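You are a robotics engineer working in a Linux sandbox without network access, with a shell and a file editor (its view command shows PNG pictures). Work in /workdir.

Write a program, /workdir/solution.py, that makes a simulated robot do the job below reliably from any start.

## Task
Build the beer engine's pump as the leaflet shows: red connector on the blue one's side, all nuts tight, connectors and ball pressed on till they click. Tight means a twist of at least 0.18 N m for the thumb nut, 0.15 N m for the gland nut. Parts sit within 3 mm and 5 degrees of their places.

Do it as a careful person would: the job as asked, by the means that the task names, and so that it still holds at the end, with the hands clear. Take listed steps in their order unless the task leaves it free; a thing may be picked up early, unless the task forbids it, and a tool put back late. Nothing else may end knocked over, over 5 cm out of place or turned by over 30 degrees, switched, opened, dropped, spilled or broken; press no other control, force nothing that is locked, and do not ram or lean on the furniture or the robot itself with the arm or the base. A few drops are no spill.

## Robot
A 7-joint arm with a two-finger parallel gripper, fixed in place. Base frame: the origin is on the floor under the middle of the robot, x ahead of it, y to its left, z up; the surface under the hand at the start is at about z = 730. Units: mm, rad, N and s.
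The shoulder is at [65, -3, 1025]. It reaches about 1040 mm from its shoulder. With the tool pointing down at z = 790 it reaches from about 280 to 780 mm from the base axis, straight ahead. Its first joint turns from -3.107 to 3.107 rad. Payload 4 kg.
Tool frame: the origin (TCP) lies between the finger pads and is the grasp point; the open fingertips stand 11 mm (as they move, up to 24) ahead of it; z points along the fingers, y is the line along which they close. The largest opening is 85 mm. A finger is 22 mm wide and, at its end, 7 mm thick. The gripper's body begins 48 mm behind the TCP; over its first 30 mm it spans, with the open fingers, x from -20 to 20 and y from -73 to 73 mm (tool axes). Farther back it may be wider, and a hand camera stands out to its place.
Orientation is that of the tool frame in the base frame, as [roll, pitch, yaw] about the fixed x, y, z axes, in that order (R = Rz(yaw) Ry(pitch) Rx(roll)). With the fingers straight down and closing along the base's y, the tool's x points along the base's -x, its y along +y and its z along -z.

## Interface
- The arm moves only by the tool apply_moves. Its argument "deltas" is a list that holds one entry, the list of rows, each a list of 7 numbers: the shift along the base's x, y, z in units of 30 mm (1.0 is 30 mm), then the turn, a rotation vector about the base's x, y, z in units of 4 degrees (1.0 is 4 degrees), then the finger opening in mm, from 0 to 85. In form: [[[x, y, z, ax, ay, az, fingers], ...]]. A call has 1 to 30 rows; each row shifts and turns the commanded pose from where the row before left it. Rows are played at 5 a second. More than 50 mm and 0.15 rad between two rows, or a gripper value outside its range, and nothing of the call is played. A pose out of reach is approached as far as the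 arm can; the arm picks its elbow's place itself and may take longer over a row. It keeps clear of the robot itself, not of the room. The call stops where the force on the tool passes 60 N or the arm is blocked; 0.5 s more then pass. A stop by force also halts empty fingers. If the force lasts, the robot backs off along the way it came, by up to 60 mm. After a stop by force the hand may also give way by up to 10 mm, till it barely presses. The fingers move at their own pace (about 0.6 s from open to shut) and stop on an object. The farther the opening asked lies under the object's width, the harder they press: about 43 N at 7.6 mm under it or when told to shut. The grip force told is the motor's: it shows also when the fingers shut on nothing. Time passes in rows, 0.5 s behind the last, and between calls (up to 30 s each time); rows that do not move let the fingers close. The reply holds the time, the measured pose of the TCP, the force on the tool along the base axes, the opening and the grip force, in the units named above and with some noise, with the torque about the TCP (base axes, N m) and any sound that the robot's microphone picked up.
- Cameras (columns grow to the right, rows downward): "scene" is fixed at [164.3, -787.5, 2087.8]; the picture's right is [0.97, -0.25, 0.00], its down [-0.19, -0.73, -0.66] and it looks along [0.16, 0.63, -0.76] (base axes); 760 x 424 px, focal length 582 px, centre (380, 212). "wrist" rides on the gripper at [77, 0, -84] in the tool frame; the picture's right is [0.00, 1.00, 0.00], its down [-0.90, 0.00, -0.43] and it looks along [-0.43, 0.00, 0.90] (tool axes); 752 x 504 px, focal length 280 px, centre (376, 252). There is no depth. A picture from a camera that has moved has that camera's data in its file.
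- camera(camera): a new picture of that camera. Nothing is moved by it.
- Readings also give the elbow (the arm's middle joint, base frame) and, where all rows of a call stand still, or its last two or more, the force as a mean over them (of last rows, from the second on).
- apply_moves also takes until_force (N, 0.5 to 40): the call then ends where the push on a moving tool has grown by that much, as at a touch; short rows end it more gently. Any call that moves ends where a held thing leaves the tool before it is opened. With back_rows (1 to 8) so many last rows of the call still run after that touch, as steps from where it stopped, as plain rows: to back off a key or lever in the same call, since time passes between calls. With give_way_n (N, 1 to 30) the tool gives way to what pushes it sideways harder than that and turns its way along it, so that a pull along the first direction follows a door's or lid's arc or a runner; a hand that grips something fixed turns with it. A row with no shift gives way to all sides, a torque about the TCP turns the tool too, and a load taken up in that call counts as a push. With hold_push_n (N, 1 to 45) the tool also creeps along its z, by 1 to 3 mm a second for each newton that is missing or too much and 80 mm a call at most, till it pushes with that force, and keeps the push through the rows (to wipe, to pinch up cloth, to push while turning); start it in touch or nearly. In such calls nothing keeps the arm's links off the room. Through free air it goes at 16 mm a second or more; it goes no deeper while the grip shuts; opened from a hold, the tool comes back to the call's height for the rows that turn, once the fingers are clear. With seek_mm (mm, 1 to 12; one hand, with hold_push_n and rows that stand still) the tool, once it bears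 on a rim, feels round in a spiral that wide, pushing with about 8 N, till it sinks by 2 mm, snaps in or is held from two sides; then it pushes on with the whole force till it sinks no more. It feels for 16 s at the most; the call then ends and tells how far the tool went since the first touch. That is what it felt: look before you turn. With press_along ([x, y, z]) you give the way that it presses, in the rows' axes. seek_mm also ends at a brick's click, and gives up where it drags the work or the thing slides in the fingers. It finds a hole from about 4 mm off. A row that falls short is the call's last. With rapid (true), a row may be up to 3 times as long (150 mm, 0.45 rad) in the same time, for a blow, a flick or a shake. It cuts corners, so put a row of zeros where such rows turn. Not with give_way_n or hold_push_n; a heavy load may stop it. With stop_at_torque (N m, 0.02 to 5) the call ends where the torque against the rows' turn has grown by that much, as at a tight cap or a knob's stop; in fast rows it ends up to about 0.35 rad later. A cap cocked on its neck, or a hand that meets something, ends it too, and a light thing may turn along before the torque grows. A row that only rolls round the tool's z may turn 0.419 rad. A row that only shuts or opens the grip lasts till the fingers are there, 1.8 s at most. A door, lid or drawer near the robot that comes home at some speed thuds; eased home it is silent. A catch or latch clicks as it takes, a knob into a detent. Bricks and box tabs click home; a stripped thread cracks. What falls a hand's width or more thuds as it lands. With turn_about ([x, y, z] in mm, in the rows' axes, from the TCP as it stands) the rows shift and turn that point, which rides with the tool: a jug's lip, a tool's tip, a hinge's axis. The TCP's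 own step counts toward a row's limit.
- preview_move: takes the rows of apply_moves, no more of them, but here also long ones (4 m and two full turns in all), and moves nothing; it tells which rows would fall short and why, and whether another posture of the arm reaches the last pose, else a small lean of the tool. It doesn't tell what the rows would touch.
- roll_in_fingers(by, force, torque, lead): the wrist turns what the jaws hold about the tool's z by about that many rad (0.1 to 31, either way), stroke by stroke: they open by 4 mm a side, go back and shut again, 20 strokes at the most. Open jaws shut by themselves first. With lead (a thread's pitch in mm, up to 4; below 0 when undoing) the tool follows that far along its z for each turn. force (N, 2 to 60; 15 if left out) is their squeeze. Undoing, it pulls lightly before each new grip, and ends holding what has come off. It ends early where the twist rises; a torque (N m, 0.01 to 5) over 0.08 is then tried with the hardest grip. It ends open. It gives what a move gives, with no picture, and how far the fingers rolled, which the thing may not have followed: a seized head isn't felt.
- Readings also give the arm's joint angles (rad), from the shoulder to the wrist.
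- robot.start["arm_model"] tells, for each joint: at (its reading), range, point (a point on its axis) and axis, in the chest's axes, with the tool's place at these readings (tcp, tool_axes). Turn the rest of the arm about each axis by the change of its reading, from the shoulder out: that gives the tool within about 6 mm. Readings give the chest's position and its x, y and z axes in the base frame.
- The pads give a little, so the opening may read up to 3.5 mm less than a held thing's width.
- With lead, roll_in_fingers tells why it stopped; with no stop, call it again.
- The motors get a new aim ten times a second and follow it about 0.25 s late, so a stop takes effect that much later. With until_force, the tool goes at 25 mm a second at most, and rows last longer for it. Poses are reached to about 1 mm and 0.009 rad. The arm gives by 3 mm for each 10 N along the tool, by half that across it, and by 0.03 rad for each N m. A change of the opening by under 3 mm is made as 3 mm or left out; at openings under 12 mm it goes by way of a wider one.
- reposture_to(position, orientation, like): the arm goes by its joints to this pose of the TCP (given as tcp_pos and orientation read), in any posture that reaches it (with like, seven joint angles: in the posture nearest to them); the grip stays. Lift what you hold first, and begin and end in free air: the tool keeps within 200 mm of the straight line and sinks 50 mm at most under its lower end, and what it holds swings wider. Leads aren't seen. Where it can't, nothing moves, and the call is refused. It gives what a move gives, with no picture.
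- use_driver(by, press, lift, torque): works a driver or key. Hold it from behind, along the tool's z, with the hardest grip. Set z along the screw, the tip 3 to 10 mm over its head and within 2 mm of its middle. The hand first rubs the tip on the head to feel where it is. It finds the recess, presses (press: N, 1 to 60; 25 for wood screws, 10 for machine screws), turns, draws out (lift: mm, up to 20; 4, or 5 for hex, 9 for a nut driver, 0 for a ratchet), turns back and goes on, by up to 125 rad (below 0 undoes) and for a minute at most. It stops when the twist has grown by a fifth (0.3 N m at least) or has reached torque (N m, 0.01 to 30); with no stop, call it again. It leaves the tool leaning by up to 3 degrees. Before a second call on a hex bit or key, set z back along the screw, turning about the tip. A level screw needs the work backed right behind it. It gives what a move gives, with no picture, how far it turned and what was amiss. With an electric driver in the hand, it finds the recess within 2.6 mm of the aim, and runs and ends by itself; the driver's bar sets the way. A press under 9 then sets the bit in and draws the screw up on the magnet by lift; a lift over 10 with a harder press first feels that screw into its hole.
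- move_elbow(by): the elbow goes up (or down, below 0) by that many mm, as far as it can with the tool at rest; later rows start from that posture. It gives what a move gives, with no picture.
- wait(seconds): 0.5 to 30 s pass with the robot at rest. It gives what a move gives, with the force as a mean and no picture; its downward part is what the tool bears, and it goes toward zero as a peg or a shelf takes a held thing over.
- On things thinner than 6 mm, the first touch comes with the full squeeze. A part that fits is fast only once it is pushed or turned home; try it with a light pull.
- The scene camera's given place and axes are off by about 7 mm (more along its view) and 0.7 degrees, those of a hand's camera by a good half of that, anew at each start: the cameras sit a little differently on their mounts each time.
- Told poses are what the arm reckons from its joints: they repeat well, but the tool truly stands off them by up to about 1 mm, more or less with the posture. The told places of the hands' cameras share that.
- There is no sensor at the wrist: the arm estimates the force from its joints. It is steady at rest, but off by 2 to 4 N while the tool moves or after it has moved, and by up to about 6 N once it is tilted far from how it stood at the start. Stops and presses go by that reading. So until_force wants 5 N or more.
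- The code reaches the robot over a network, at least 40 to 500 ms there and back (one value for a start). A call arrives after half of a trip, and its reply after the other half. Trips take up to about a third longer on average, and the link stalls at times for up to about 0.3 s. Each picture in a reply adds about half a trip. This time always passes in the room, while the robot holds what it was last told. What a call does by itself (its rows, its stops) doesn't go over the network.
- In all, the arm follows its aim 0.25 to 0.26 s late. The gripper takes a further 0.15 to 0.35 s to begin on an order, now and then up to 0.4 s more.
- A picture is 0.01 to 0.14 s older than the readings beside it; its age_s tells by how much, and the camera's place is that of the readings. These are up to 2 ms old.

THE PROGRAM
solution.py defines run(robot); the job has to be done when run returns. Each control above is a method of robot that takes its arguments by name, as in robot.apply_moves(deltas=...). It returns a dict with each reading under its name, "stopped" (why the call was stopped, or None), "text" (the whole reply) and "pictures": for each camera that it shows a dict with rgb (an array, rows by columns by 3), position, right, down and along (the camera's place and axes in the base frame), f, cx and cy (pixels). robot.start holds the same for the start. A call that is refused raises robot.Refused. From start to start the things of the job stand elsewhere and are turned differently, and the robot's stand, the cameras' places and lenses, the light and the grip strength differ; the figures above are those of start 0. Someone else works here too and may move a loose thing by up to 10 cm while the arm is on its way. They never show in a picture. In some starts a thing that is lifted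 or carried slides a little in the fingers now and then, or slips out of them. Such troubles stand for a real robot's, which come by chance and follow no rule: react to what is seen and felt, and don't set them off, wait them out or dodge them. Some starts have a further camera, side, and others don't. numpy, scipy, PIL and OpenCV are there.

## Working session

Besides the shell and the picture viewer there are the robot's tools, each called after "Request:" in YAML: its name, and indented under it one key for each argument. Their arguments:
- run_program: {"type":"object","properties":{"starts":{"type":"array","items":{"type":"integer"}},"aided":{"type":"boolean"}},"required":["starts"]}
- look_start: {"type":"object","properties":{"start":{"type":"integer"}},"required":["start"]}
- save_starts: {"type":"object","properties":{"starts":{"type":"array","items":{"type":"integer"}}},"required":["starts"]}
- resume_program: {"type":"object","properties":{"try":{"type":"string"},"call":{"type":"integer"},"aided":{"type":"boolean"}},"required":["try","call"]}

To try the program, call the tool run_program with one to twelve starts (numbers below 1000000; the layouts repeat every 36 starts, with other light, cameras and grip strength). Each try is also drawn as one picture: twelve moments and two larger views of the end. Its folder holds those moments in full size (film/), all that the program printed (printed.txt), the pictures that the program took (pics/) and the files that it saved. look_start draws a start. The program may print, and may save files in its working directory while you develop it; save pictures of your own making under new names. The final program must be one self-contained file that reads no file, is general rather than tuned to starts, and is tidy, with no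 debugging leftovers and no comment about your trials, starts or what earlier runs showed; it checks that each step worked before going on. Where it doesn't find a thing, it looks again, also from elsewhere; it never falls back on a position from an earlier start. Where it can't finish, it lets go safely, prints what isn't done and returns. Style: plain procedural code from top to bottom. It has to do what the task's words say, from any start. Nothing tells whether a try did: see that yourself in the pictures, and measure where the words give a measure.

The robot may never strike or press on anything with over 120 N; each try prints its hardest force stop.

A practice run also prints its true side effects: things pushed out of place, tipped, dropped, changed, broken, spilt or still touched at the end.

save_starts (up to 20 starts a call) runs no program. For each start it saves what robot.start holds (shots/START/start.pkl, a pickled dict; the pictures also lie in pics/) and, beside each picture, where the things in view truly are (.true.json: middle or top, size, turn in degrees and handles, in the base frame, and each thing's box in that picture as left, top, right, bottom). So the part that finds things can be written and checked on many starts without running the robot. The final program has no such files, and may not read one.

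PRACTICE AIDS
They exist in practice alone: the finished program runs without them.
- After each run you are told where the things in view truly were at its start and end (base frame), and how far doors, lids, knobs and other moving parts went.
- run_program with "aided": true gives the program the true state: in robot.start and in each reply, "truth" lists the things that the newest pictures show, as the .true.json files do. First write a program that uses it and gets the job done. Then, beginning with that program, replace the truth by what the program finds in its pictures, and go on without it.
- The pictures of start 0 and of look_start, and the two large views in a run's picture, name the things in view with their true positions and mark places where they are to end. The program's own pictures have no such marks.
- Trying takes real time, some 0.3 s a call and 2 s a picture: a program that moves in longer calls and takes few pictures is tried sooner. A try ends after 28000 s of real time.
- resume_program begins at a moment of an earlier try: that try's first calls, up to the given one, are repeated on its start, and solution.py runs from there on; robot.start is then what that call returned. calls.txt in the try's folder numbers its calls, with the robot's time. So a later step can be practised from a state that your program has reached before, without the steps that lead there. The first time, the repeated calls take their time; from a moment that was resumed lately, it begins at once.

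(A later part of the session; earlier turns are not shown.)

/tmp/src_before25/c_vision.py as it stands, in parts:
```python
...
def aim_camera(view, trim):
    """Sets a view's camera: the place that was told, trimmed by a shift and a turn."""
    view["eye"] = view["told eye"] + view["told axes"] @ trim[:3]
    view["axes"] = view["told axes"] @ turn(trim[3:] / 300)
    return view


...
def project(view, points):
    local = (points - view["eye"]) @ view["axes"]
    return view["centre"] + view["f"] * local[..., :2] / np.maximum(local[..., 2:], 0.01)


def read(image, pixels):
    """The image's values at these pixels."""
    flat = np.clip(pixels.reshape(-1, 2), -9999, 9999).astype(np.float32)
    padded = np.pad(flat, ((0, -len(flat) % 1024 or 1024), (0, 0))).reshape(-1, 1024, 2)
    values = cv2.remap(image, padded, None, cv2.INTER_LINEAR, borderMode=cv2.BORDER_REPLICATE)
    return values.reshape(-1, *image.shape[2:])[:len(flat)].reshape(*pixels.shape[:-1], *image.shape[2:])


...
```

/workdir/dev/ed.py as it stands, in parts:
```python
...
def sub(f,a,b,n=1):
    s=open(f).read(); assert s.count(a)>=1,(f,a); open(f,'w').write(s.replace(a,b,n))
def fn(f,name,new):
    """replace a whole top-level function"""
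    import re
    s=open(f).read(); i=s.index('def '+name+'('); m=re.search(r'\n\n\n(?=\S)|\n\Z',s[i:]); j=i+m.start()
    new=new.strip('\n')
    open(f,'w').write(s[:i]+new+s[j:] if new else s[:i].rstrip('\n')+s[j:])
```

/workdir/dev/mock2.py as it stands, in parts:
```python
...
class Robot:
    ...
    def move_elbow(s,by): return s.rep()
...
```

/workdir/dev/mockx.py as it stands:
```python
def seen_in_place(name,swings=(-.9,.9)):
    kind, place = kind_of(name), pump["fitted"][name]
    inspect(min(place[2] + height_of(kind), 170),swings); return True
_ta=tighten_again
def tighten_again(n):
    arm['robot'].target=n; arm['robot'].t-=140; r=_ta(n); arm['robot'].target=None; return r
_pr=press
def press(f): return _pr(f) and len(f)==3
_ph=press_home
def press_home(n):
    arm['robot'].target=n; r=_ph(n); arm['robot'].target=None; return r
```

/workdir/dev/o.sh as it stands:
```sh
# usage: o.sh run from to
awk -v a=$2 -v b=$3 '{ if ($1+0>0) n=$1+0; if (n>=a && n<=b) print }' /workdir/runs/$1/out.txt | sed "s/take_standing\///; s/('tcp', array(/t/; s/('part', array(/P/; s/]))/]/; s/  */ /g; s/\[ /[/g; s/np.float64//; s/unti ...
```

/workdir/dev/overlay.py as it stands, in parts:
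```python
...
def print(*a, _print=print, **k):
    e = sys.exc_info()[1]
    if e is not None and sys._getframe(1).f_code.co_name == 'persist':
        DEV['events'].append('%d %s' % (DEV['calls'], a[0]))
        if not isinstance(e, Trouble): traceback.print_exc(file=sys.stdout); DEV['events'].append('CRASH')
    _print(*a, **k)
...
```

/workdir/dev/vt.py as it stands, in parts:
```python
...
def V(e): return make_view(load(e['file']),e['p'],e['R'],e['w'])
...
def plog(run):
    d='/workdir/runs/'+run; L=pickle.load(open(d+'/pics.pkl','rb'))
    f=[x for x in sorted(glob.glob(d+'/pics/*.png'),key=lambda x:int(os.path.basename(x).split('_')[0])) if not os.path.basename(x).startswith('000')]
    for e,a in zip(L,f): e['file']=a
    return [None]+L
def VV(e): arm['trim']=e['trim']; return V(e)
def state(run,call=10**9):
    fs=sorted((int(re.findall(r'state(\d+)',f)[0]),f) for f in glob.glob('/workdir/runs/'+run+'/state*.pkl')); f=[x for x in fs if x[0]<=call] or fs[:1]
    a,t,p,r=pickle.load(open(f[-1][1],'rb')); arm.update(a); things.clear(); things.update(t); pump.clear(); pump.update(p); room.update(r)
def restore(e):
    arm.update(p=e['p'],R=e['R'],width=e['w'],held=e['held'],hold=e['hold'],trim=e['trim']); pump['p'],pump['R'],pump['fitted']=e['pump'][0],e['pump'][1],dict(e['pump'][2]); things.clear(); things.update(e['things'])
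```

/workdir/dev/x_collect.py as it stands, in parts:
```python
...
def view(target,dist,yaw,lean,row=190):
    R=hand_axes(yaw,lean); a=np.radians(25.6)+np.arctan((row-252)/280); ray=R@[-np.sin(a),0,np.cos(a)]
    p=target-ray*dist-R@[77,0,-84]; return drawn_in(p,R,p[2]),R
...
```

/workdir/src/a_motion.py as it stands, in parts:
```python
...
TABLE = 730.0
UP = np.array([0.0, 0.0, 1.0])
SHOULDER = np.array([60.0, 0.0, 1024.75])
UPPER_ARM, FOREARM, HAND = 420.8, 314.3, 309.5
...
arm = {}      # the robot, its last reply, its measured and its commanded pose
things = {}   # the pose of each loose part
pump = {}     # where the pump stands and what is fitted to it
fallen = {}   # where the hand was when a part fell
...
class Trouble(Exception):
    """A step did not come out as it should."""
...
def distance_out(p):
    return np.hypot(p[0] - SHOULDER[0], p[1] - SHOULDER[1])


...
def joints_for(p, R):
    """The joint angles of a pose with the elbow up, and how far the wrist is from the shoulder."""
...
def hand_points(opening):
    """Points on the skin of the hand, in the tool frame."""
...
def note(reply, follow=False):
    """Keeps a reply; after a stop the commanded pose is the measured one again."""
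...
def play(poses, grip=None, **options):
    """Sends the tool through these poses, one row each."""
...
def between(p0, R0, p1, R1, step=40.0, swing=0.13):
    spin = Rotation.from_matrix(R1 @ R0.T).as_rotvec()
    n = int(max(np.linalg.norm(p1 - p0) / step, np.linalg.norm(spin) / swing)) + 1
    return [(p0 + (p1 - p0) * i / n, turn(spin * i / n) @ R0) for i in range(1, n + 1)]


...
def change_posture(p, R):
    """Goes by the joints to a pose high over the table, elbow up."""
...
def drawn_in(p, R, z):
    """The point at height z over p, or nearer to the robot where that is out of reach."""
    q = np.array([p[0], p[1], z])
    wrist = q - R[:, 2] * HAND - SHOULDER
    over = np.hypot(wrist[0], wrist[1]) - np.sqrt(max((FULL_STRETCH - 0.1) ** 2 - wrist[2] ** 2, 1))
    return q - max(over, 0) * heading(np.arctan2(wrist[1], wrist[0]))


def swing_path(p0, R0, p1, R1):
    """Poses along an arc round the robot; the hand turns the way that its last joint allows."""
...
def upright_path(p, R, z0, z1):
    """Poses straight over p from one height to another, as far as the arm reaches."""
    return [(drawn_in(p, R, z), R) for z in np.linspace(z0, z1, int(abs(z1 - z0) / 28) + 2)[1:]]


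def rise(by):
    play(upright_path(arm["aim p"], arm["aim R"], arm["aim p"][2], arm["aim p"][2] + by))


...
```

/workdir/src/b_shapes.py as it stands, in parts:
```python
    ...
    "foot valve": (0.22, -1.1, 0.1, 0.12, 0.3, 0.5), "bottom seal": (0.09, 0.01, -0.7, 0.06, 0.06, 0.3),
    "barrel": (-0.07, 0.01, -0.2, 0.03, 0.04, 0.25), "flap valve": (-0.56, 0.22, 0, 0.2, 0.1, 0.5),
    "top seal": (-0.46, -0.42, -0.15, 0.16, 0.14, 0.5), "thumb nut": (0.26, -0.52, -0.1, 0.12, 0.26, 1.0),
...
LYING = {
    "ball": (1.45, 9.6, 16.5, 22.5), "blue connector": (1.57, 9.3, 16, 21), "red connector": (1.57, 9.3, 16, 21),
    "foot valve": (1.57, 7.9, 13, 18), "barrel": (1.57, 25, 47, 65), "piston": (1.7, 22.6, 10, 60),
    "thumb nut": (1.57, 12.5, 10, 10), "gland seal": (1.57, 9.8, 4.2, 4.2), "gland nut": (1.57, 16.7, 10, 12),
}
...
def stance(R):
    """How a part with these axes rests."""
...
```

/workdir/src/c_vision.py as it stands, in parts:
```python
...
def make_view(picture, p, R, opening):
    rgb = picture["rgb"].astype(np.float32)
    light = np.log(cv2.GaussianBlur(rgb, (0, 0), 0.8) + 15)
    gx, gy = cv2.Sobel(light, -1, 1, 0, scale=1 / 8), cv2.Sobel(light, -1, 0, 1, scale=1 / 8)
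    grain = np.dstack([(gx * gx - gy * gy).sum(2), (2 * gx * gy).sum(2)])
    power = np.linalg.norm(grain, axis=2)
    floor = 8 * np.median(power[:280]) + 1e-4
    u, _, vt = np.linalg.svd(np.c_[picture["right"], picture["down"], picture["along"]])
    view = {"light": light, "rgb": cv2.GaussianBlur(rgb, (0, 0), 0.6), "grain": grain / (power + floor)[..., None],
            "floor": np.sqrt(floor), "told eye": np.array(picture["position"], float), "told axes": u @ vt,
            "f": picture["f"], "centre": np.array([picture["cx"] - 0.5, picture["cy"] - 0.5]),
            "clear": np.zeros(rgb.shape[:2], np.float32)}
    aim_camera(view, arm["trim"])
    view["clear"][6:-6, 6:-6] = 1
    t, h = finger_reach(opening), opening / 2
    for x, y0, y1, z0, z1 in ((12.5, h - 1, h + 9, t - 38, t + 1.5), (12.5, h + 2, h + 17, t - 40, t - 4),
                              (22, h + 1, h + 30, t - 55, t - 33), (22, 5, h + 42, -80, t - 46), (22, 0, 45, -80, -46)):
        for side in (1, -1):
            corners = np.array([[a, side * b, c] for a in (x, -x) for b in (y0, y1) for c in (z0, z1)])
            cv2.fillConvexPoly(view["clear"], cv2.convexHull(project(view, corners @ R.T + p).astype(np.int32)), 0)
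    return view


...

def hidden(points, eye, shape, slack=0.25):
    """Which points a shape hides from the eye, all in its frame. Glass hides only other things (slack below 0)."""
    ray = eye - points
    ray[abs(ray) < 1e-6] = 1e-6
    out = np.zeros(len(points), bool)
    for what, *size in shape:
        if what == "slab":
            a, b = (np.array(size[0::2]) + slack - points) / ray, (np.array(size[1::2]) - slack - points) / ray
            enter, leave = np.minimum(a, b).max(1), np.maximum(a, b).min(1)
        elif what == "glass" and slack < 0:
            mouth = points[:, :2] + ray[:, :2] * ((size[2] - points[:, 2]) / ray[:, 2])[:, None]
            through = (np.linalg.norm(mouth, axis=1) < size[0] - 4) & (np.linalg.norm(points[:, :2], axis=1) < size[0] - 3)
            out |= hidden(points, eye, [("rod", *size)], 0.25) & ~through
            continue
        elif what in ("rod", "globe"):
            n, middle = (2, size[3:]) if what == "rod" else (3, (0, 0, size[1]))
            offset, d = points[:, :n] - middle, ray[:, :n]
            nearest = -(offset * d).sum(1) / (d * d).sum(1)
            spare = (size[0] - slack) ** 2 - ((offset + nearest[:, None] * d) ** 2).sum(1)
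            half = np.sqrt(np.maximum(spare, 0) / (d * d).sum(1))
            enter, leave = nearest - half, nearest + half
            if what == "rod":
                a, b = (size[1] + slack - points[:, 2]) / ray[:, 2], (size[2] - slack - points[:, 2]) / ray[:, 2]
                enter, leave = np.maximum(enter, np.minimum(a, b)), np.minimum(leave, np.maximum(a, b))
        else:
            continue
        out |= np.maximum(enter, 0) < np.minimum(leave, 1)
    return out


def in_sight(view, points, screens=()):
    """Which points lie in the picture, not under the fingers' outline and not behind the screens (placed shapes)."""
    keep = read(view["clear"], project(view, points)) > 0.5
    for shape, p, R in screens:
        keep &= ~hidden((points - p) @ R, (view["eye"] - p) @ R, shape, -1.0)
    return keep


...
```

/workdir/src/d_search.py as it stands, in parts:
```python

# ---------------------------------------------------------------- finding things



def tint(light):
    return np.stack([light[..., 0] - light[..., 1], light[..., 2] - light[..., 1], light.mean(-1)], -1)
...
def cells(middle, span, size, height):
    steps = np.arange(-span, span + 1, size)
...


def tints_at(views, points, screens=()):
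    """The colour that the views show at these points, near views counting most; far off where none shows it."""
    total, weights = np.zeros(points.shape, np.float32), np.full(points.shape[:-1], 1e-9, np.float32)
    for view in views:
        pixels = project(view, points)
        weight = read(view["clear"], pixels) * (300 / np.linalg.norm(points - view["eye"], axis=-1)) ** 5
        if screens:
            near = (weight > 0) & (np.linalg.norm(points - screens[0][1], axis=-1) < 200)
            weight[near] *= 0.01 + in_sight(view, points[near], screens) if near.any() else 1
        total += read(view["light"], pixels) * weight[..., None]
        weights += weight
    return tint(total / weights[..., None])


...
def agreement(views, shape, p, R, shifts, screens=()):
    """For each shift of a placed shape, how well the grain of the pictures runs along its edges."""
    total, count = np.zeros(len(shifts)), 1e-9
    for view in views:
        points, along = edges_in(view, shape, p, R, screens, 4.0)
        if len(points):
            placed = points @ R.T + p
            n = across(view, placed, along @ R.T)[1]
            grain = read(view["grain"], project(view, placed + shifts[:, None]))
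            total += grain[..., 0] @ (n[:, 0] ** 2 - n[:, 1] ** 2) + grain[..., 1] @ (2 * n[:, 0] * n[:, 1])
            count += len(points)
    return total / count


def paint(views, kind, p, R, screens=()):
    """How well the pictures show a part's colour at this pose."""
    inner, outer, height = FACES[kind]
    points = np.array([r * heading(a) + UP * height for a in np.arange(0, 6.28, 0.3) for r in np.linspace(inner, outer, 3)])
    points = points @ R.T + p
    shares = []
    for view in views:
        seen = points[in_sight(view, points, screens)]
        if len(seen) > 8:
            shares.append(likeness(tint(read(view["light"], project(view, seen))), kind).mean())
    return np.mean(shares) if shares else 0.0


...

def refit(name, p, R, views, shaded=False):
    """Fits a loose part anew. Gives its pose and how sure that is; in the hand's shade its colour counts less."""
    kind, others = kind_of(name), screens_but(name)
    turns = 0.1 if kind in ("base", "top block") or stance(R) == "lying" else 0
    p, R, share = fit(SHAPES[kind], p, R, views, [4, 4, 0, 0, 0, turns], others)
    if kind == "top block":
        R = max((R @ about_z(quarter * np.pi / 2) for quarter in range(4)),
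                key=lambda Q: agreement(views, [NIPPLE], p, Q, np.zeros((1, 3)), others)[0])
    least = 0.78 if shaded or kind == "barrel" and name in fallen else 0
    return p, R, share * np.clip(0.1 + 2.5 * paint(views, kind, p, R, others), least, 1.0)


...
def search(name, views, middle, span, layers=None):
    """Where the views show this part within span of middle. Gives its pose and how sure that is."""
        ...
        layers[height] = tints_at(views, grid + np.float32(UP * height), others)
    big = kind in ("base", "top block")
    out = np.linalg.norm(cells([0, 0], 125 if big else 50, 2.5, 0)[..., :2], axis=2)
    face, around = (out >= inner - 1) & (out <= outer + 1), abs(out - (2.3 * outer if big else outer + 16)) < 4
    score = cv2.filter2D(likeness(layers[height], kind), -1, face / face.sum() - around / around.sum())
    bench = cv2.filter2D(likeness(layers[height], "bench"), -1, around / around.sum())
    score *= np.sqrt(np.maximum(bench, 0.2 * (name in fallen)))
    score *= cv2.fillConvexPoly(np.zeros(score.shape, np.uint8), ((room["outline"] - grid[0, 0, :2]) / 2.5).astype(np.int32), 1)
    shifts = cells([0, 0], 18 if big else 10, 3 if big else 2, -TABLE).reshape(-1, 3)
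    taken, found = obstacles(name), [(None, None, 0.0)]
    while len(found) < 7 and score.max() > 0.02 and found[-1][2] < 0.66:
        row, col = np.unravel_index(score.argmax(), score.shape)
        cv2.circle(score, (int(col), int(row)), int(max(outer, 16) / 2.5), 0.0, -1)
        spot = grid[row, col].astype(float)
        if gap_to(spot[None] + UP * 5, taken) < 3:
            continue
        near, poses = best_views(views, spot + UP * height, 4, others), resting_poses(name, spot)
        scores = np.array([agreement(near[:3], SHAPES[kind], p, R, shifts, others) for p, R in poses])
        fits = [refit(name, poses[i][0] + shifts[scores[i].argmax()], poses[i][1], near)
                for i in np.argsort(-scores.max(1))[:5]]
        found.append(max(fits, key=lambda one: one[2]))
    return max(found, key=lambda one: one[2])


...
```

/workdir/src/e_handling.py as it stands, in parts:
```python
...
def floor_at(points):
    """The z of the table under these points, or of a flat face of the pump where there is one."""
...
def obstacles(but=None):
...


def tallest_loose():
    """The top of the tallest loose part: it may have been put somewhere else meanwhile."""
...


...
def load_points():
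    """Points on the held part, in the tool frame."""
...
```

```bash
cd /workdir/dev; cat > t26.py <<'E'
import glob,re,collections,numpy as np
S=collections.defaultdict(lambda:[[],[]])
for f in sorted(glob.glob('/workdir/runs/02[016]_*/out.txt')):
    step=None; last=None
    for l in open(f):
        if l.startswith('=='): step=l[3:].rsplit(' ',1)[0].rstrip(' 1234'); last=None
        if 'feel_in/lower' in l and "'part'" in l: last=float(re.search(r"array\(\[([^\]]*)\]",l).group(1).split(',')[2]); continue
        if last is not None and re.match(r' +\d+ \d+s',l):
            S[step][int(bool(re.match(r' +\d+ \d+s feel_in ',l)))].append(last); last=None
for k,(a,b) in S.items(): print(k,'in',len(a),np.percentile(a,[0,10,50,90,100]).round(1),'stuck',len(b),np.percentile(b,[0,10,50,100]).round(1) if b else '')
E
python3 t26.py; cat mk.sh; wc -l mock.py; sed -n 1,200p mock.py | cut -c1-220 | head -120
```

```text
foot valve in 21 [25.5 25.8 25.9 26.1 26.1] stuck 0 
bottom seal in 21 [36.6 37.3 38.1 38.4 38.6] stuck 0 
barrel in 19 [33.7 33.8 34.  34.2 34.6] stuck 0 
piston in 19 [40.3 40.8 41.  41.3 41.4] stuck 40 [44.7 44.9 45.1 45.4]
flap valve in 18 [158.5 158.7 159.6 160.4 160.8] stuck 42 [186.1 186.4 188.6 196.4]
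top seal in 18 [122.8 123.6 124.6 126.1 126.9] stuck 0 
top block in 37 [122.9 123.4 151.8 153.5 154. ] stuck 86 [133.2 137.3 137.8 166.4]
thumb nut in 59 [149.6 150.1 150.5 150.7 152.9] stuck 3 [153.7 153.7 153.8 155.2]
gland seal in 12 [157.6 157.9 158.  158.3 158.3] stuck 10 [184.6 184.9 185.3 185.9]
gland nut in 12 [154.5 154.6 154.8 155.  155. ] stuck 0 
blue connector in 11 [31.  31.2 31.4 32.4 32.9] stuck 1 [36.3 36.3 36.3 36.3]
red connector in 11 [149.4 149.4 149.8 150.7 150.8] stuck 0 
ball in 10 [188.5 188.6 188.8 188.9 189.1] stuck 0 
cd /workdir; export OMP_NUM_THREADS=1 OPENBLAS_NUM_THREADS=1; (timeout 550 python3 dev/mock2.py $(seq 0 2 35) > /tmp/o0 2>&1 & timeout 550 python3 dev/mock2.py $(seq 1 2 35) > /tmp/o1 2>&1; wait); cat /tmp/o0 /tmp/o1 | sed "s/ connector//g; s/thumb nut/tn/g; s/'//g" | grep -v "fitted 16" | grep -v "is built" | grep -v "^     \[\]   !flip" | cut -c1-200 | head -${1:-60}; cat /tmp/o0 /tmp/o1 | grep -c "fitted 16"
27 mock.py
"""Kinematic stand-in for the robot, to catch slips of the pen before a real try."""
import sys,json,glob,pickle,numpy as np,runpy
from scipy.spatial.transform import Rotation as Rot
class Robot:
    class Refused(Exception): pass
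    def __init__(s,st,M):
        s.M=M; s.start=pickle.load(open(f'/workdir/shots/{st}/start.pkl','rb')); s.p=np.array(s.start['tcp_pos']); s.R=Rot.from_euler('xyz',s.start['orientation']).as_matrix(); s.w=85; s.t=0
        T={}
        for f in glob.glob(f'/workdir/shots/{st}/pics/*.true.json'):
            for t in json.load(open(f))['things']: T[t['name'],tuple(t['centre'])]=t
        s.start['truth']=s.T=list(T.values())
    def rep(s):
        q,d=s.M['joints_for'](s.p,s.R)
        return dict(s.start,time=s.t,tcp_pos=list(s.p),orientation=list(Rot.from_matrix(s.R).as_euler('xyz')),gripper_width=s.w,**{'joint angles':list(q)},elbow=[0,0,2000])
    def apply_moves(s,deltas,**k):
        assert 1<=len(deltas[0])<=30
        for r in deltas[0]:
            assert np.linalg.norm(r[:3])*30<=50 and np.radians(np.linalg.norm(r[3:6])*4)<=.15 and 0<=r[6]<=85,r
            s.p=s.p+np.array(r[:3])*30; s.R=Rot.from_rotvec(np.radians(r[3:6])*4).as_matrix()@s.R; s.w=r[6]; s.t+=.2
        s.t+=.7; return s.rep()
    def wait(s,seconds): s.t+=seconds; return s.rep()
    def reposture_to(s,position,orientation,like): s.p=np.array(position); s.R=Rot.from_euler('xyz',orientation).as_matrix(); return s.rep()
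    def camera(s,camera): return dict(truth=s.T,pictures=s.start['pictures'])
if __name__=='__main__':
    import os,time; os.chdir('/tmp'); so=sys.stdout
    for st in sys.argv[1:]:
        M=runpy.run_path('/workdir/solution.py'); r=Robot(int(st),M); t=time.time(); M['run'](r); sys.stdout=so; print(st,r.t,time.time()-t); print(open('/tmp/out.txt').read()[-1500:])
```

```bash
cd /workdir/dev; cat x5.py | cut -c1-200; cat ed.py; ls
```

```text
def _run(robot):
    arm.update({"robot": robot, "held": None, "grip": 85.0, "trim": np.zeros(6), "failed poses": []}); pump.update({"fitted": {}, "clicked": set()}); room.update({"columns": [], "kept free": []})
    note(robot.start, True); print(list(robot.roll_in_fingers(by=0.1).keys())); note(robot.wait(seconds=.5), True); survey(); DEV['step'] = 'x'
    pickle.dump(({k: v for k, v in arm.items() if k not in ('robot', 'reply') and not isinstance(k, tuple)}, things, {k: v for k, v in pump.items() if k != 'views'}, room), open('state0.pkl', 'wb'))
    N = {'barrel': 'pump barrel', 'ball': 'rod ball', 'blue connector': 'inlet connector', 'red connector': 'outlet connector'}
    for name, onbase in (('foot valve', 0), ('flap valve', 0), ('top seal', 0), ('thumb nut 1', 1), ('gland seal', 0), ('gland nut', 0), ('piston', 0), ('barrel', 0)):
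        DEV['step'] = 'drop ' + name; c0 = DEV['calls']; print('==', name)
        try:
            if not take(name, lambda: any_grasp(name)): continue
            spot = free_spots(name, things[name][0])[0]; a = bearing(spot); lean0 = np.arctan2(arm['hold'][1][0, 2], -arm['hold'][1][2, 2])
            if onbase: spot = on_pump(0, 66, 0)
            R = hand_axes(a, lean0); q = spot + UP * (150 if not onbase else 60) - R @ arm['hold'][0]; side = heading(a + np.pi / 2)
            if onbase: R = hand_axes(np.arctan2(pump['R'][1, 0], pump['R'][0, 0]) + np.pi / 2, lean0); q = spot + UP * 14 - R @ arm['hold'][0]
            travel(q - side * (90 if not onbase else 0), R); op = arm['opening']; k = kind_of(name); arm['held'] = None
            if onbase: set_grip(op)
            else: play([(q + side * s, R) for s in (-60, -25, 10, 45)], op)
            del things[name]; fallen[name] = arm['p'] * [1, 1, 0] + UP * TABLE; rise(30)
            def tr():
                c = [t for t in DEV['truth'] if t['name'] == N.get(k, k)]
                t = min(c, key=lambda t: np.linalg.norm(t['centre'] - things[name][0])); return '%d/%s z%d' % (t['tilt'], stance(things[name][1])[0], t['centre'][2] - 730)
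            find(name); s = tr(); stand_up(name)
            if onbase: move_aside(name); find(name)
            DEV['events'].append('%s %s>%s %d' % (name[:7], s, tr(), DEV['calls'] - c0))
        except Exception as e:
            traceback.print_exc(file=sys.stdout); DEV['events'].append('%s %s' % (name[:7], e))
            try: free_hand()
            except Exception: arm['held'] = None; set_grip(85); rise(40)
A,B,C,D,E_,F=['/workdir/src/'+x for x in 'a_motion.py b_shapes.py c_vision.py d_search.py e_handling.py f_steps.py'.split()]
def sub(f,a,b,n=1):
    s=open(f).read(); assert s.count(a)>=1,(f,a); open(f,'w').write(s.replace(a,b,n))
def fn(f,name,new):
    """replace a whole top-level function"""
    import re
    s=open(f).read(); i=s.index('def '+name+'('); m=re.search(r'\n\n\n(?=\S)|\n\Z',s[i:]); j=i+m.start()
    new=new.strip('\n')
    open(f,'w').write(s[:i]+new+s[j:] if new else s[:i].rstrip('\n')+s[j:])
build.sh
cal0.py
cal12.pkl
cal13.pkl
cal14.pkl
dims.py
ed.py
kin.py
lib0.py
mk.sh
mock.py
mock2.py
mockx.py
o.sh
overlay.py
p.py
p1.py
s1.py
sh.py
slides.py
t1.py
t10.py
t11.py
t12.py
t13.py
t14.py
t15.py
t15b.py
t16.py
t17.py
t18.py
t19.py
t2.py
t20.py
t21.py
t22.py
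t23.py
t24.py
t25.py
t26.py
t3.py
t4.py
t5.py
t6.py
t7.py
t8.py
t9.py
tex016.pkl
tr016.pkl
trim016.pkl
util.py
v.py
v1.py
v2.py
v3.py
v4.py
v5.py
vt.py
world11.pkl
world16.pkl
world2.pkl
world22.pkl
world24.pkl
world25.pkl
world29.pkl
world31.pkl
world35.pkl
world4.pkl
world5.pkl
world9.pkl
x1.py
x2.py
x3.py
x4.py
x5.py
x_collect.py
x_mech.py
x_mech2.py
```

```bash
cd /workdir/runs; for d in 02[016]_*; do awk -v d=$d '/^==/{s=$2" "$3} /[0-9]s feel_in  /{c[s]++} END{for(k in c) printf "%s %s:%d; ", d,k,c[k]}' $d/out.txt; done; echo; cat ../dev/mock2.py | cut -c1-240
```

```text
021_start144 flap valve:4; 021_start145 gland seal:1; 021_start145 flap valve:2; 021_start146 top block:1; 021_start147 thumb nut:1; 021_start150 top block:1; 021_start150 flap valve:1; 021_start152 flap valve:8; 021_start153 flap valve:6; 021_start157 top block:42; 021_start166 top block:14; 021_start166 flap valve:15; 021_start174 gland seal:7; 021_start174 thumb nut:1; 021_start174 flap valve:2; 026_start184 top block:20; 026_start184 flap valve:1; 026_start185 top block:4; 026_start187 blue connector:1; 026_start187 flap valve:1; 026_start190 top block:1; 026_start190 thumb nut:1; 026_start190 flap valve:1; 026_start194 top block:1; 026_start194 flap valve:1; 026_start195 gland seal:1; 026_start195 top block:1; 026_start199 gland seal:1; 026_start199 piston 119:20; 026_start199 piston 253:20; 026_start214 top block:1; 026_start214 flap valve:1; 
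"""Kinematic stand-in with faked vision."""
exec(open('/workdir/dev/vt.py').read())
import traceback
G=globals()
def world(st):
    room.clear(); things.clear(); pump.clear()
    if os.path.exists(f'/workdir/dev/world{st}.pkl'):
        r,t,p=pickle.load(open(f'/workdir/dev/world{st}.pkl','rb')); room.update(r); things.update(t); pump.update(p)
    else:
        T={}
        for f in glob.glob(f'/workdir/shots/{st}/pics/*.true.json'):
            for t in json.load(open(f))['things']: T[t['name'],tuple(t['centre'])]=t
        n=0; room['columns']=[]
        for t in T.values():
            k=NAME.get(t['name'],t['name']); p,R=truepose(t)
            if k=='thumb nut': n+=1; k+=f' {n}'
            if k=='base': pump['p'],pump['R']=p,R
            else: things[k]=p,R
        P=np.array([p[:2]+70*heading(a)[:2] for p,R in things.values() for a in ROUND]+[pump['p'][:2]+150*heading(a)[:2] for a in ROUND],np.float32)
        room['outline']=cv2.boxPoints(cv2.minAreaRect(P)); pump['fitted']={}; arm['held']=None
        rng=np.random.default_rng(st)
        for s in STEPS:
            while s[0] not in things:
                q=np.array([*rng.uniform([0,-500],[1000,900]),TABLE])
                if cv2.pointPolygonTest(room['outline'],(q[0],q[1]),True)>70 and gap_to(q[None],obstacles())>35 and distance_out(q)<900:
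                    rp=resting_poses(s[0],q); things[s[0]]=rp[1+int(rng.uniform(0,24))] if kind_of(s[0]) in CLICKING else (q,about_z(rng.uniform(0,6.3)))
    room['kept free']=[]; pump['fitted']={}; pump['views']=[]; pump['clicked']=set()
class Robot:
    class Refused(Exception): pass
    def __init__(s,st):
        s.start=pickle.load(open(f'/workdir/shots/{st}/start.pkl','rb')); s.p=np.array(s.start['tcp_pos']); s.R=Rotation.from_euler('xyz',s.start['orientation']).as_matrix(); s.w=85; s.t=0; s.block=0; s.pics=0; s.calls=0; s.q=None; s.target
    def rep(s,text=''):
        q,d=joints_for(s.p,s.R); s.calls+=1
        return dict(s.start,time=s.t,tcp_pos=list(s.p),orientation=list(Rotation.from_matrix(s.R).as_euler('xyz')),gripper_width=max(s.w,s.block),**{'joint angles':list(q)},elbow=[0,0,2000],text=text,stopped=None,grip_force=5)
    def apply_moves(s,deltas,**k):
        assert 1<=len(deltas[0])<=30
        for r in deltas[0]:
            assert np.linalg.norm(r[:3])*30<=50 and np.radians(np.linalg.norm(r[3:6])*4)<=.15 and 0<=r[6]<=85,r
            s.p=s.p+np.array(r[:3])*30; s.R=Rotation.from_rotvec(np.radians(r[3:6])*4).as_matrix()@s.R; s.w=r[6]; s.t+=max(.2,np.linalg.norm(r[:3])*30/25*('until_force' in k))
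            q,d=joints_for(s.p,s.R)
            if d>FULL_STRETCH+6 or d<255 or abs(q[5])>2.08: say('  !reach %.0f q6 %.2f'%(d,q[5]))
            if s.q is not None and abs(q[6]+q[4]*np.cos(q[5])-s.q[6]-s.q[4]*np.cos(s.q[5]))>1: say('  !flip',s.q,q)
            s.q=q
            if COLL:
                P=hand_points(max(s.w,s.block))[::2]@s.R.T+s.p; g=gap_to(P,obstacles(s.target),5)
                if g<-0.6 and not s.fitting or P[:,2].min()<TABLE: say('  !gap %.1f z %.1f'%(g,P[:,2].min()-TABLE))
        s.t+=.7; return s.rep('heard' if 'hold_push_n' in k else '')
    def wait(s,seconds): s.t+=seconds; return s.rep()
    def move_elbow(s,by): return s.rep()
    def roll_in_fingers(s,**k): s.t+=150; s.w=max(s.w,s.block)+8; return dict(s.rep('twist'),**{'fingers rolled':0})
    def reposture_to(s,position,orientation,like): say('  reposture'); s.q=None; s.p=np.array(position); s.R=Rotation.from_euler('xyz',orientation).as_matrix(); return s.rep()
last=[None]
def say(*a):
    k=(a[0][:6],cur[0])
    if k!=last[0]: print('   ',cur[0],[f.name for f in traceback.extract_stack()[3:-2] if f.name not in('w','play','move','shift')],*a)
    last[0]=k
cur=[''];COLL=True
def look(): arm['robot'].pics+=1
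def confirm(name,views): return True
def check_hold(view): return (*held_pose(),.9)
def check_firm(view): pass
def refit_pump(views,slack=4): return 0.0
def sight(kind,spot,views): return np.array(spot,float)
def fit(shape,p,R,*a,**k): return p,R,0.9
def survey(): world(ST); rise(60); move(polar(.5,450,1090),hand_axes(.5))
_take=take
def take(name,choose):
    r=arm['robot']
    def ch():
        g=choose()
        if g is not None: r.block=g[3]; r.target=name
        return g
    r.fitting=False; ok=_take(name,ch); takes.append(name) if ok else 0; return ok
_let=let_go
def let_go(*a): _let(*a); arm['robot'].block=0; arm['robot'].target=None; arm['robot'].fitting=False
_fp=do_step
def do_step(*s):
    cur[0]=s[0]
    return _fp(*s)
_fi=feel_in
def feel_in(*a): arm['robot'].fitting=True; return _fi(*a)
if os.path.exists('/workdir/dev/mockx.py'): exec(open('/workdir/dev/mockx.py').read())
for ST in map(int,sys.argv[1:]):
    r=Robot(ST); r.fitting=False; t=time.time(); takes=[]; cur[0]=''
    try: run(r)
    except Exception: traceback.print_exc(file=sys.stdout)
    print(ST,'robot %.0f s, pics %d, calls %d, cpu %.0f, fitted %d'%(r.t,r.pics,r.calls,time.time()-t,len(pump['fitted'])),'extra:',{n:takes.count(n)-1 for n in set(takes) if takes.count(n)>1 or n=='base'},flush=True)awk: fatal: cannot open file `020_start1/out.txt' for reading: No such file or directory
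```

```bash
cd /workdir; rm -rf /tmp/src_before27; cp -r src /tmp/src_before27; cat > /tmp/e27.py <<'E'
exec(open('/workdir/dev/ed.py').read())
fn(A,'gap_to','''
def beside(points, one):
    """How far points lie outside a column, seen from above."""
    x, y, _, radius, hx, hy, yaw = one
    dx, dy, c, s = points[:, 0] - x, points[:, 1] - y, np.cos(yaw), np.sin(yaw)
    return np.hypot(np.maximum(abs(dx * c + dy * s) - hx, 0), np.maximum(abs(dy * c - dx * s) - hy, 0)) - radius


def columns_near(points, columns, margin):
    """The columns that may come within a margin of these points, seen from above."""
    (x0, y0, _), (x1, y1, _) = points.min(0) - margin, points.max(0) + margin
    spans = [one[3] + np.hypot(one[4], one[5]) for one in columns]
    return [one for one, span in zip(columns, spans) if x0 - span < one[0] < x1 + span and y0 - span < one[1] < y1 + span]


def gap_to(points, columns, least=40.0):
    """The least distance between points and columns, up to least."""
    for one in columns_near(points, columns, least):
        near = points[points[:, 2] < one[2] + least]
        if len(near):
            side, over = beside(near, one), near[:, 2] - one[2]
            least = min(least, float((np.hypot(np.maximum(side, 0), np.maximum(over, 0))
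                                      + np.minimum(np.maximum(side, over), 0)).min()))
    return least
''')
fn(A,'travel','''
def clear_height(p, R, skin, columns, floor):
    """The lowest z over p at which these points of the tool clear the floor and the columns, and the wrist the shoulder."""
    points, wrist = skin @ R.T + p * [1, 1, 0], p - R[:, 2] * HAND
    heights = [floor - points[:, 2].min()]
    heights += [one[2] + 18 - points[beside(points, one) < 18, 2].min(initial=np.inf) for one in columns_near(points, columns, 18)]
    if distance_out(wrist) < 268:
        heights.append(SHOULDER[2] + np.sqrt(268 ** 2 - distance_out(wrist) ** 2) + R[2, 2] * HAND)
    return max(heights)


def route(p0, R0, p1, R1, skin):
    """Poses from over one pose to over another, clear of everything. A load stays low, so that it cannot fall far."""
    path, columns = [(p0, R0)] + swing_path(p0, R0, p1, R1), obstacles()
    floor = TABLE + 10 if np.linalg.norm((p1 - p0)[:2]) < 120 else tallest_loose() + 15
    heights, index = np.array([p[2] for p, _ in path]), np.arange(len(path))
    if arm["held"]:
        heights[1:-1] = TABLE
    slopes = np.maximum(abs(index - index[:, None]) - 1, 0) * (90 if arm["held"] else 25)
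    for _ in range(3):
        needed = [clear_height(drawn_in(p, R, z), R, skin, columns, floor) for (p, R), z in zip(path, heights)]
        heights = np.maximum(heights, (needed - slopes).max(1))
    return [(drawn_in(p, R, z), R) for (p, R), z in zip(path, heights)]


def travel(p, R, grip=None):
    """Up, across and down to the pose."""
    skin = hand_points(min(max(arm["width"], arm["grip"] if grip is None else grip), 85))[::3]
    skin = np.vstack([skin, load_points()])
    for attempt in range(4):
        p0, R0 = arm["aim p"], arm["aim R"]
        (start, _), *path = route(p0, R0, p, R, skin)
        end = path[-1][0]
        poses = upright_path(p0, R0, p0[2], start[2]) if start[2] > p0[2] + 0.1 else []
        for pose in path:
            poses += between(*(poses[-1] if poses else (p0, R0)), *pose, 49, 0.148)
        if attempt == 2:
            rise(max(TABLE + 330 + skin[:, 2].max() - p0[2], 1))
            end = drawn_in(p, R, max(p[2], arm["aim p"][2]))
            change_posture(end, R)
        else:
            stop = play(poses, grip)
            if stop and np.linalg.norm(arm["force"]) > 25:
                raise Trouble("the arm met something on its way")
        if np.linalg.norm(arm["p"] - end) < 3.5 and np.linalg.norm(arm["R"] - R) < 0.03:
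            break
        arm["aim p"], arm["aim R"] = arm["p"], arm["R"]
    else:
        arm["failed poses"].append((p, R))
        raise Trouble("the arm did not get to a pose")
    sag = SHOULDER[2] + UPPER_ARM * np.cos(joints_for(end, R)[0][1]) - arm["reply"]["elbow"][2]
    if sag > 25:
        note(arm["robot"].move_elbow(by=float(sag)))
    if end[2] > p[2] + 0.1 and play(upright_path(p, R, end[2], p[2])):
        raise Trouble("the hand was stopped on its way down")
''')
sub(C,'view = {"light": light, "rgb"','view = {"rgb"')
sub(C,'"clear": np.zeros(rgb.shape[:2], np.float32)}','"clear": np.zeros(rgb.shape[:2], np.uint8)}')
sub(C,'''def hidden(''','''def light_at(view, pixels):
    return np.log(read(view["rgb"], pixels) + 15)


def hidden(''')
sub(C,'keep = read(view["clear"], project(view, points)) > 0.5','keep = read(view["clear"], project(view, points)) > 0')
sub(D,'# ---------------------------------------------------------------- finding things\n\n\n\n','# ---------------------------------------------------------------- finding things\n\n')
sub(D,'read(view["light"], pixels)','light_at(view, pixels)')
sub(D,'read(view["light"], project(view, seen))','light_at(view, project(view, seen))')
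sub(D,'''            grain = read(view["grain"], project(view, placed + shifts[:, None]))
            total += grain[..., 0] @ (n[:, 0] ** 2 - n[:, 1] ** 2) + grain[..., 1] @ (2 * n[:, 0] * n[:, 1])
''','''            for first in range(0, len(shifts), 256):
                some = slice(first, first + 256)
                grain = read(view["grain"], project(view, placed + shifts[some, None]))
                total[some] += grain[..., 0] @ (n[:, 0] ** 2 - n[:, 1] ** 2) + grain[..., 1] @ (2 * n[:, 0] * n[:, 1])
''')
E
python3 /tmp/e27.py; cat dev/t19.py | cut -c1-200; cat dev/mockx.py 2>/dev/null | head -20; ls runs | grep -E "^0(1[6-9]|2[0-5])" | tr '\n' ' '
```

```text
"""fallen-part search on the drop pictures"""
from vt import *
for run in ['024_start%s'%s for s in sys.argv[1:]]:
    L=plog(run); state(run)
    idx=[i for i,e in enumerate(L) if e and e['tag'].startswith('drop') and e['tag'].endswith(':look_from/look')]
    for i in idx[1::2]:
        e=L[i]; name=e['tag'].split(':')[0][7:]; k=kind_of(name); restore(e); spot=things.pop(name)[0]; fallen.clear(); fallen[name]=spot
        c=[x for x in e['truth'] if NAME.get(x['name'],x['name'])==k]
        if not c: continue
        x=min(c,key=lambda x:np.linalg.norm(x['centre']-spot)); t=time.time()
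        p,R,sure=search(name,[VV(L[i-1]),VV(e)],spot,200)
        print(run[9:],i,name,'true',x['tilt'],'| found',p is not None and ('%.0f err %.1f sure %.2f'%(np.degrees(np.arccos(R[2,2])),np.linalg.norm(p+R[:,2]*height_of(k)/2-x['centre']),sure)),'%.1fs'%(
def seen_in_place(name,swings=(-.9,.9)):
    kind, place = kind_of(name), pump["fitted"][name]
    inspect(min(place[2] + height_of(kind), 170),swings); return True
_ta=tighten_again
def tighten_again(n):
    arm['robot'].target=n; arm['robot'].t-=140; r=_ta(n); arm['robot'].target=None; return r
_pr=press
def press(f): return _pr(f) and len(f)==3
_ph=press_home
def press_home(n):
    arm['robot'].target=n; r=_ph(n); arm['robot'].target=None; return r
016_start38 016_start40 016_start41 016_start45 016_start47 016_start52 016_start58 016_start60 016_start61 016_start65 016_start67 016_start71 017_start103 017_start75 017_start76 017_start80 017_start82 017_start86 017_start94 017_start97 018_start108 018_start110 018_start117 018_start120 018_start121 018_start132 018_start137 018_start141 019_start0 019_start1 020_start1 021_start144 021_start145 021_start146 021_start147 021_start150 021_start152 021_start153 021_start157 021_start166 021_start174 022_start157 023_start0 023_start22 023_start30 024_start0 024_start13 024_start3 024_start30 024_start9 025_start0 025_start13 025_start30 
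```

```bash
cd /workdir; cat > /tmp/e27b.py <<'E'
exec(open('/workdir/dev/ed.py').read())
sub(B,'"barrel": (-0.07, 0.01, -0.2, 0.03, 0.04, 0.25)','"barrel": (-0.085, 0.025, 0, 0.035, 0.045, 0.45)')
sub(D,'''    shifts = cells([0, 0], 18 if big else 10, 3 if big else 2, -TABLE).reshape(-1, 3)
''','''    shifts = cells([0, 0], *((18, 3) if big or kind == "barrel" else (10, 2)), -TABLE).reshape(-1, 3)
''')
sub(D,'''        found.append(max(fits, key=lambda one: one[2]))
''','''        p, R, sure = max(fits, key=lambda one: one[2])
        found.append((p, R, sure * (gap_to(foot_of(kind, p, R)[None] + UP * 5, taken) >= 3)))
''')
sub(D,'''def refit(''','''def foot_of(kind, p, R):
    """The spot on which a part rests."""
    middle = p + R[:, 2] * (LYING[kind][2] if stance(R) == "lying" else 0)
    return np.array([middle[0], middle[1], floor_at(middle)])


def refit(''')
E
python3 /tmp/e27b.py; cd dev; cat > t27.py <<'E'
"""barrel search: surveys and falls"""
from vt import *
def show(tag,p,R,sure,true): print(tag,'%s sure %.2f err %.1f'%(stance(R)[:2],sure,np.linalg.norm((p+R[:,2]*47.4-true)[:2])) if p is not None else None,end=' | ',flush=True)
if 'f' in sys.argv[1]:
  for run,idx,mid,true in (('026_start191',[38,39,40,41],(530,280),(583,257,756)),('026_start191',range(46,57),(530,280),(583,257,756)),('026_start207',[41,42,43,44],(130,520),(100,516,777)),('026_start207',range(49,60),(130,520),(100,516,777)),('026_start207',[60,61,62],(100,516),(100,516,777))):
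    L=plog(run); state(run); restore(L[idx[0]]); things.pop('barrel',None); fallen['barrel']=1; views=[VV(L[i]) for i in idx]
    show(run[9:],*search('barrel',views,np.array(mid),200),np.array(true))
  print()
  for d in sorted(glob.glob('/workdir/runs/02[45]_*/pics.pkl')):
    run=d.split('/')[-2]; L=plog(run); state(run)
    idx=[i for i,e in enumerate(L) if e and 'file' in e and e['tag'].startswith('drop') and 'barrel' in e['tag'] and (e['tag'].endswith(':look_from/look') or 'find/look_round' in e['tag'])][:4]
    if not idx: continue
    e=L[idx[-1]]; restore(e); things.pop('barrel',None); fallen['barrel']=1
    c=[x for i in idx for x in L[i]['truth'] if x['name']=='pump barrel']
    if c: print('true',c[-1]['tilt'],end=' '); show(run[2:],*search('barrel',[VV(L[i]) for i in idx],np.array(c[-1]['centre'])+[40,40,0],200),np.array(c[-1]['centre'])); print()
if 's' in sys.argv[1]:
  fallen.clear()
  for d in sorted(glob.glob('/workdir/runs/02[16]_*/pics.pkl')):
    run=d.split('/')[-2]; L=plog(run); state(run,0); idx=[i for i,e in enumerate(L) if e and e['tag'].startswith(':survey')]
    first=next(e for e in L if e and 'barrel' in e['things']); restore(first); true=things.pop('barrel')[0]+UP*47; things.pop('ball',None)
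    views=[aim_camera(V(L[i]),first['trim']) for i in idx]; pump['fitted']={}
    show(run[9:],*search('barrel',views,[520,200],700),true)
E
(python3 t27.py f > /tmp/o0 2>&1 & python3 t27.py s > /tmp/o1 2>&1; wait); cat /tmp/o0 /tmp/o1; echo; grep -h "search barrel" ../runs/02[16]_*/out.txt | awk '{print $NF}' | tr '\n' ' ' | cut -c1-200
```

```text
191 ly sure 0.68 err 0.7 | 191 ly sure 0.63 err 0.6 | 207 st sure 0.49 err 0.5 | 207 st sure 0.55 err 1.0 | 207 ly sure 0.23 err 23.6 | 
true 90 4_start0 ly sure 0.44 err 2.5 | 
true 90 4_start3 ly sure 0.21 err 104.2 | 
true 90 4_start30 ly sure 0.53 err 0.6 | 
true 89 4_start9 ly sure 0.56 err 1.5 | 
true 90 5_start0 ly sure 0.42 err 4.5 | 
true 90 5_start13 ly sure 0.58 err 0.7 | 
true 13 5_start30 st sure 0.41 err 7.9 | 
144 st sure 0.67 err 0.0 | 145 st sure 0.68 err 0.3 | 146 st sure 0.67 err 0.0 | 147 st sure 0.54 err 0.1 | 150 st sure 0.71 err 0.0 | 152 st sure 0.52 err 0.2 | 153 st sure 0.69 err 0.0 | 157 st sure 0.73 err 0.0 | 166 st sure 0.61 err 0.1 | 174 st sure 0.65 err 0.1 | 184 st sure 0.54 err 0.0 | 185 st sure 0.63 err 0.1 | 187 st sure 0.65 err 0.0 | 190 st sure 0.64 err 0.3 | 191 st sure 0.64 err 0.1 | 192 st sure 0.70 err 0.0 | 194 st sure 0.54 err 0.3 | 195 st sure 0.63 err 0.0 | 199 st sure 0.66 err 0.0 | 207 st sure 0.49 err 0.0 | 214 st sure 0.67 err 0.2 | 
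0.67 0.69 0.67 0.54 0.71 0.51 0.69 0.73 0.6 0.65 0.53 0.61 0.65 0.63 0.73 0.63 0.24 0.29 0.25 0.23 0.29 0.23 0.22 0.29 0.23 0.28 0.29 0.28 0.28 0.28 0.23 0.27 0.29 0.28 0.27 0.28 0.27 0.23 0.28 0.28 0
```

```bash
cd /workdir/dev; python3 - <<'E'
from vt import *
for run in ('024_start3','025_start30','025_start0'):
    L=plog(run); idx=[i for i,e in enumerate(L) if e and 'file' in e and e['tag'].startswith('drop') and 'barrel' in e['tag'] and (e['tag'].endswith(':look_from/look') or 'find/look_round' in e['tag'])][:4]
    print(run,idx,[[ (x['centre'],x['tilt']) for x in L[i]['truth'] if x['name']=='pump barrel'] for i in idx])
E
grep -E "barrel|piston" ../runs/025_*/printed.txt | cut -c1-600; bash o.sh 025_start13 0 2000 170 | awk '/== piston/{f=1} f' | grep -E "==|>|Trouble|heard" | cut -c1-120 | head -40
```

```text
024_start3 [61, 62, 81, 82] [[([445.0, 377.0, 777.0], 0)], [([445.0, 377.0, 777.0], 0)], [([345.0, 314.0, 756.0], 90)], [([345.0, 314.0, 756.0], 90)]]
025_start30 [132, 133, 134, 135] [[([275.0, 446.0, 782.0], 13)], [([275.0, 446.0, 782.0], 13)], [([275.0, 446.0, 782.0], 13)], [([275.0, 446.0, 782.0], 13)]]
025_start0 [147, 148, 149, 150] [[([342.0, 510.0, 756.0], 90)], [([342.0, 510.0, 756.0], 90)], [([342.0, 510.0, 756.0], 90)], [([342.0, 510.0, 756.0], 90)]]
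../runs/025_start0/printed.txt:0 fitted; drop foot valve@54 heard: thud; foot va 90/l z8>0/s z13 80; drop flap valve@135 heard: thud; flap va 0/s z6>0/s z6 32; drop top seal@166 heard: thud; top sea it does not show on the fingers; thumb n 31/s z11>0/s z7 68; drop gland seal@290 heard: thud; gland s 90/l z10>0/s z4 70; drop gland nut@353 heard: thud; gland n 0/s z11>0/s z11 28; piston the hand cannot get at it; drop barrel@516 heard: thud; barrel it does not show on the fingers
../runs/025_start13/printed.txt:0 fitted; drop foot valve@57 heard: thud; foot va 90/l z8>180/s z13 72; drop flap valve@126 heard: thud; flap va 0/s z6>0/s z6 31; drop top seal@160 heard: thud; top sea 0/s z4>0/s z4 33; thumb n 31/s z11>0/s z7 80; drop gland seal@271 heard: thud; gland s 0/s z4>0/s z4 33; drop gland nut@301 heard: thud; gland n 0/s z11>0/s z11 28; drop piston@331 heard: thud; piston 0/s z80>0/s z80 33; drop barrel@363 heard: thud, thud; drop barrel@364 heard: thud; barrel it is not to be found
== piston
 > confirm piston True [374.38 503.74 730. ] [0. 0. 1.] 0.86
 > confirm piston True [374.33 504.04 730. ] [0. 0. 1.] 0.9
 > confirm piston True [374.33 503.96 730. ] [0. 0. 1.] 0.88
 > check_hold piston [-0.07 0.11 -0. ] 0.86
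 331 627s t[286. , 533.9, 1025.8] F [2. 1. -1.1] w 34.0 0.1 q [-0.16 0.11 1.52 -0.14] heard: thud
 > search piston [365.73 493.95 730. ] [0. 0. 1.] 0.87
 > search piston [365.44 494.11 730. ] [0. 0. 1.] 0.72
== barrel
 > confirm barrel True [556.98 153.57 730. ] [0. 0. 1.] 0.71
 > confirm barrel True [557.36 153.72 730. ] [0. 0. 1.] 0.7
 > confirm barrel True [557.18 153.66 730. ] [0. 0. 1.] 0.7
 > check_hold barrel [0.56 -0.17 -0. ] 0.67
 363 687s t[566.8, 182.2, 968.6] F [-1.2 0.1 -1.7] w 70.7 0.1 q [-0.04 0.02 1.28 -0.09] heard: thud, thud
 364 688s rise t[567.3, 182.2, 998. ] F [0.6 0.6 -1.9] w 70.7 0.1 q [-0.04 0.02 1.36 -0.09] heard: thud
 > search barrel [697.01 25.93 754.96] [0.46 -0.89 0. ] 0.36
 > search barrel [724.24 -21.91 754.96] [-0.25 0.97 0. ] 0.23
 > search barrel [435.07 235.18 754.96] [-0.73 -0.68 0. ] 0.2
 > search barrel [725.91 -27.87 754.96] [-0.46 0.89 0. ] 0.51
 > search barrel [711.41 -36.04 754.96] [-0.5 0.87 0. ] 0.24
 raise Trouble("it is not to be found")
<run_path>.Trouble: it is not to be found
```

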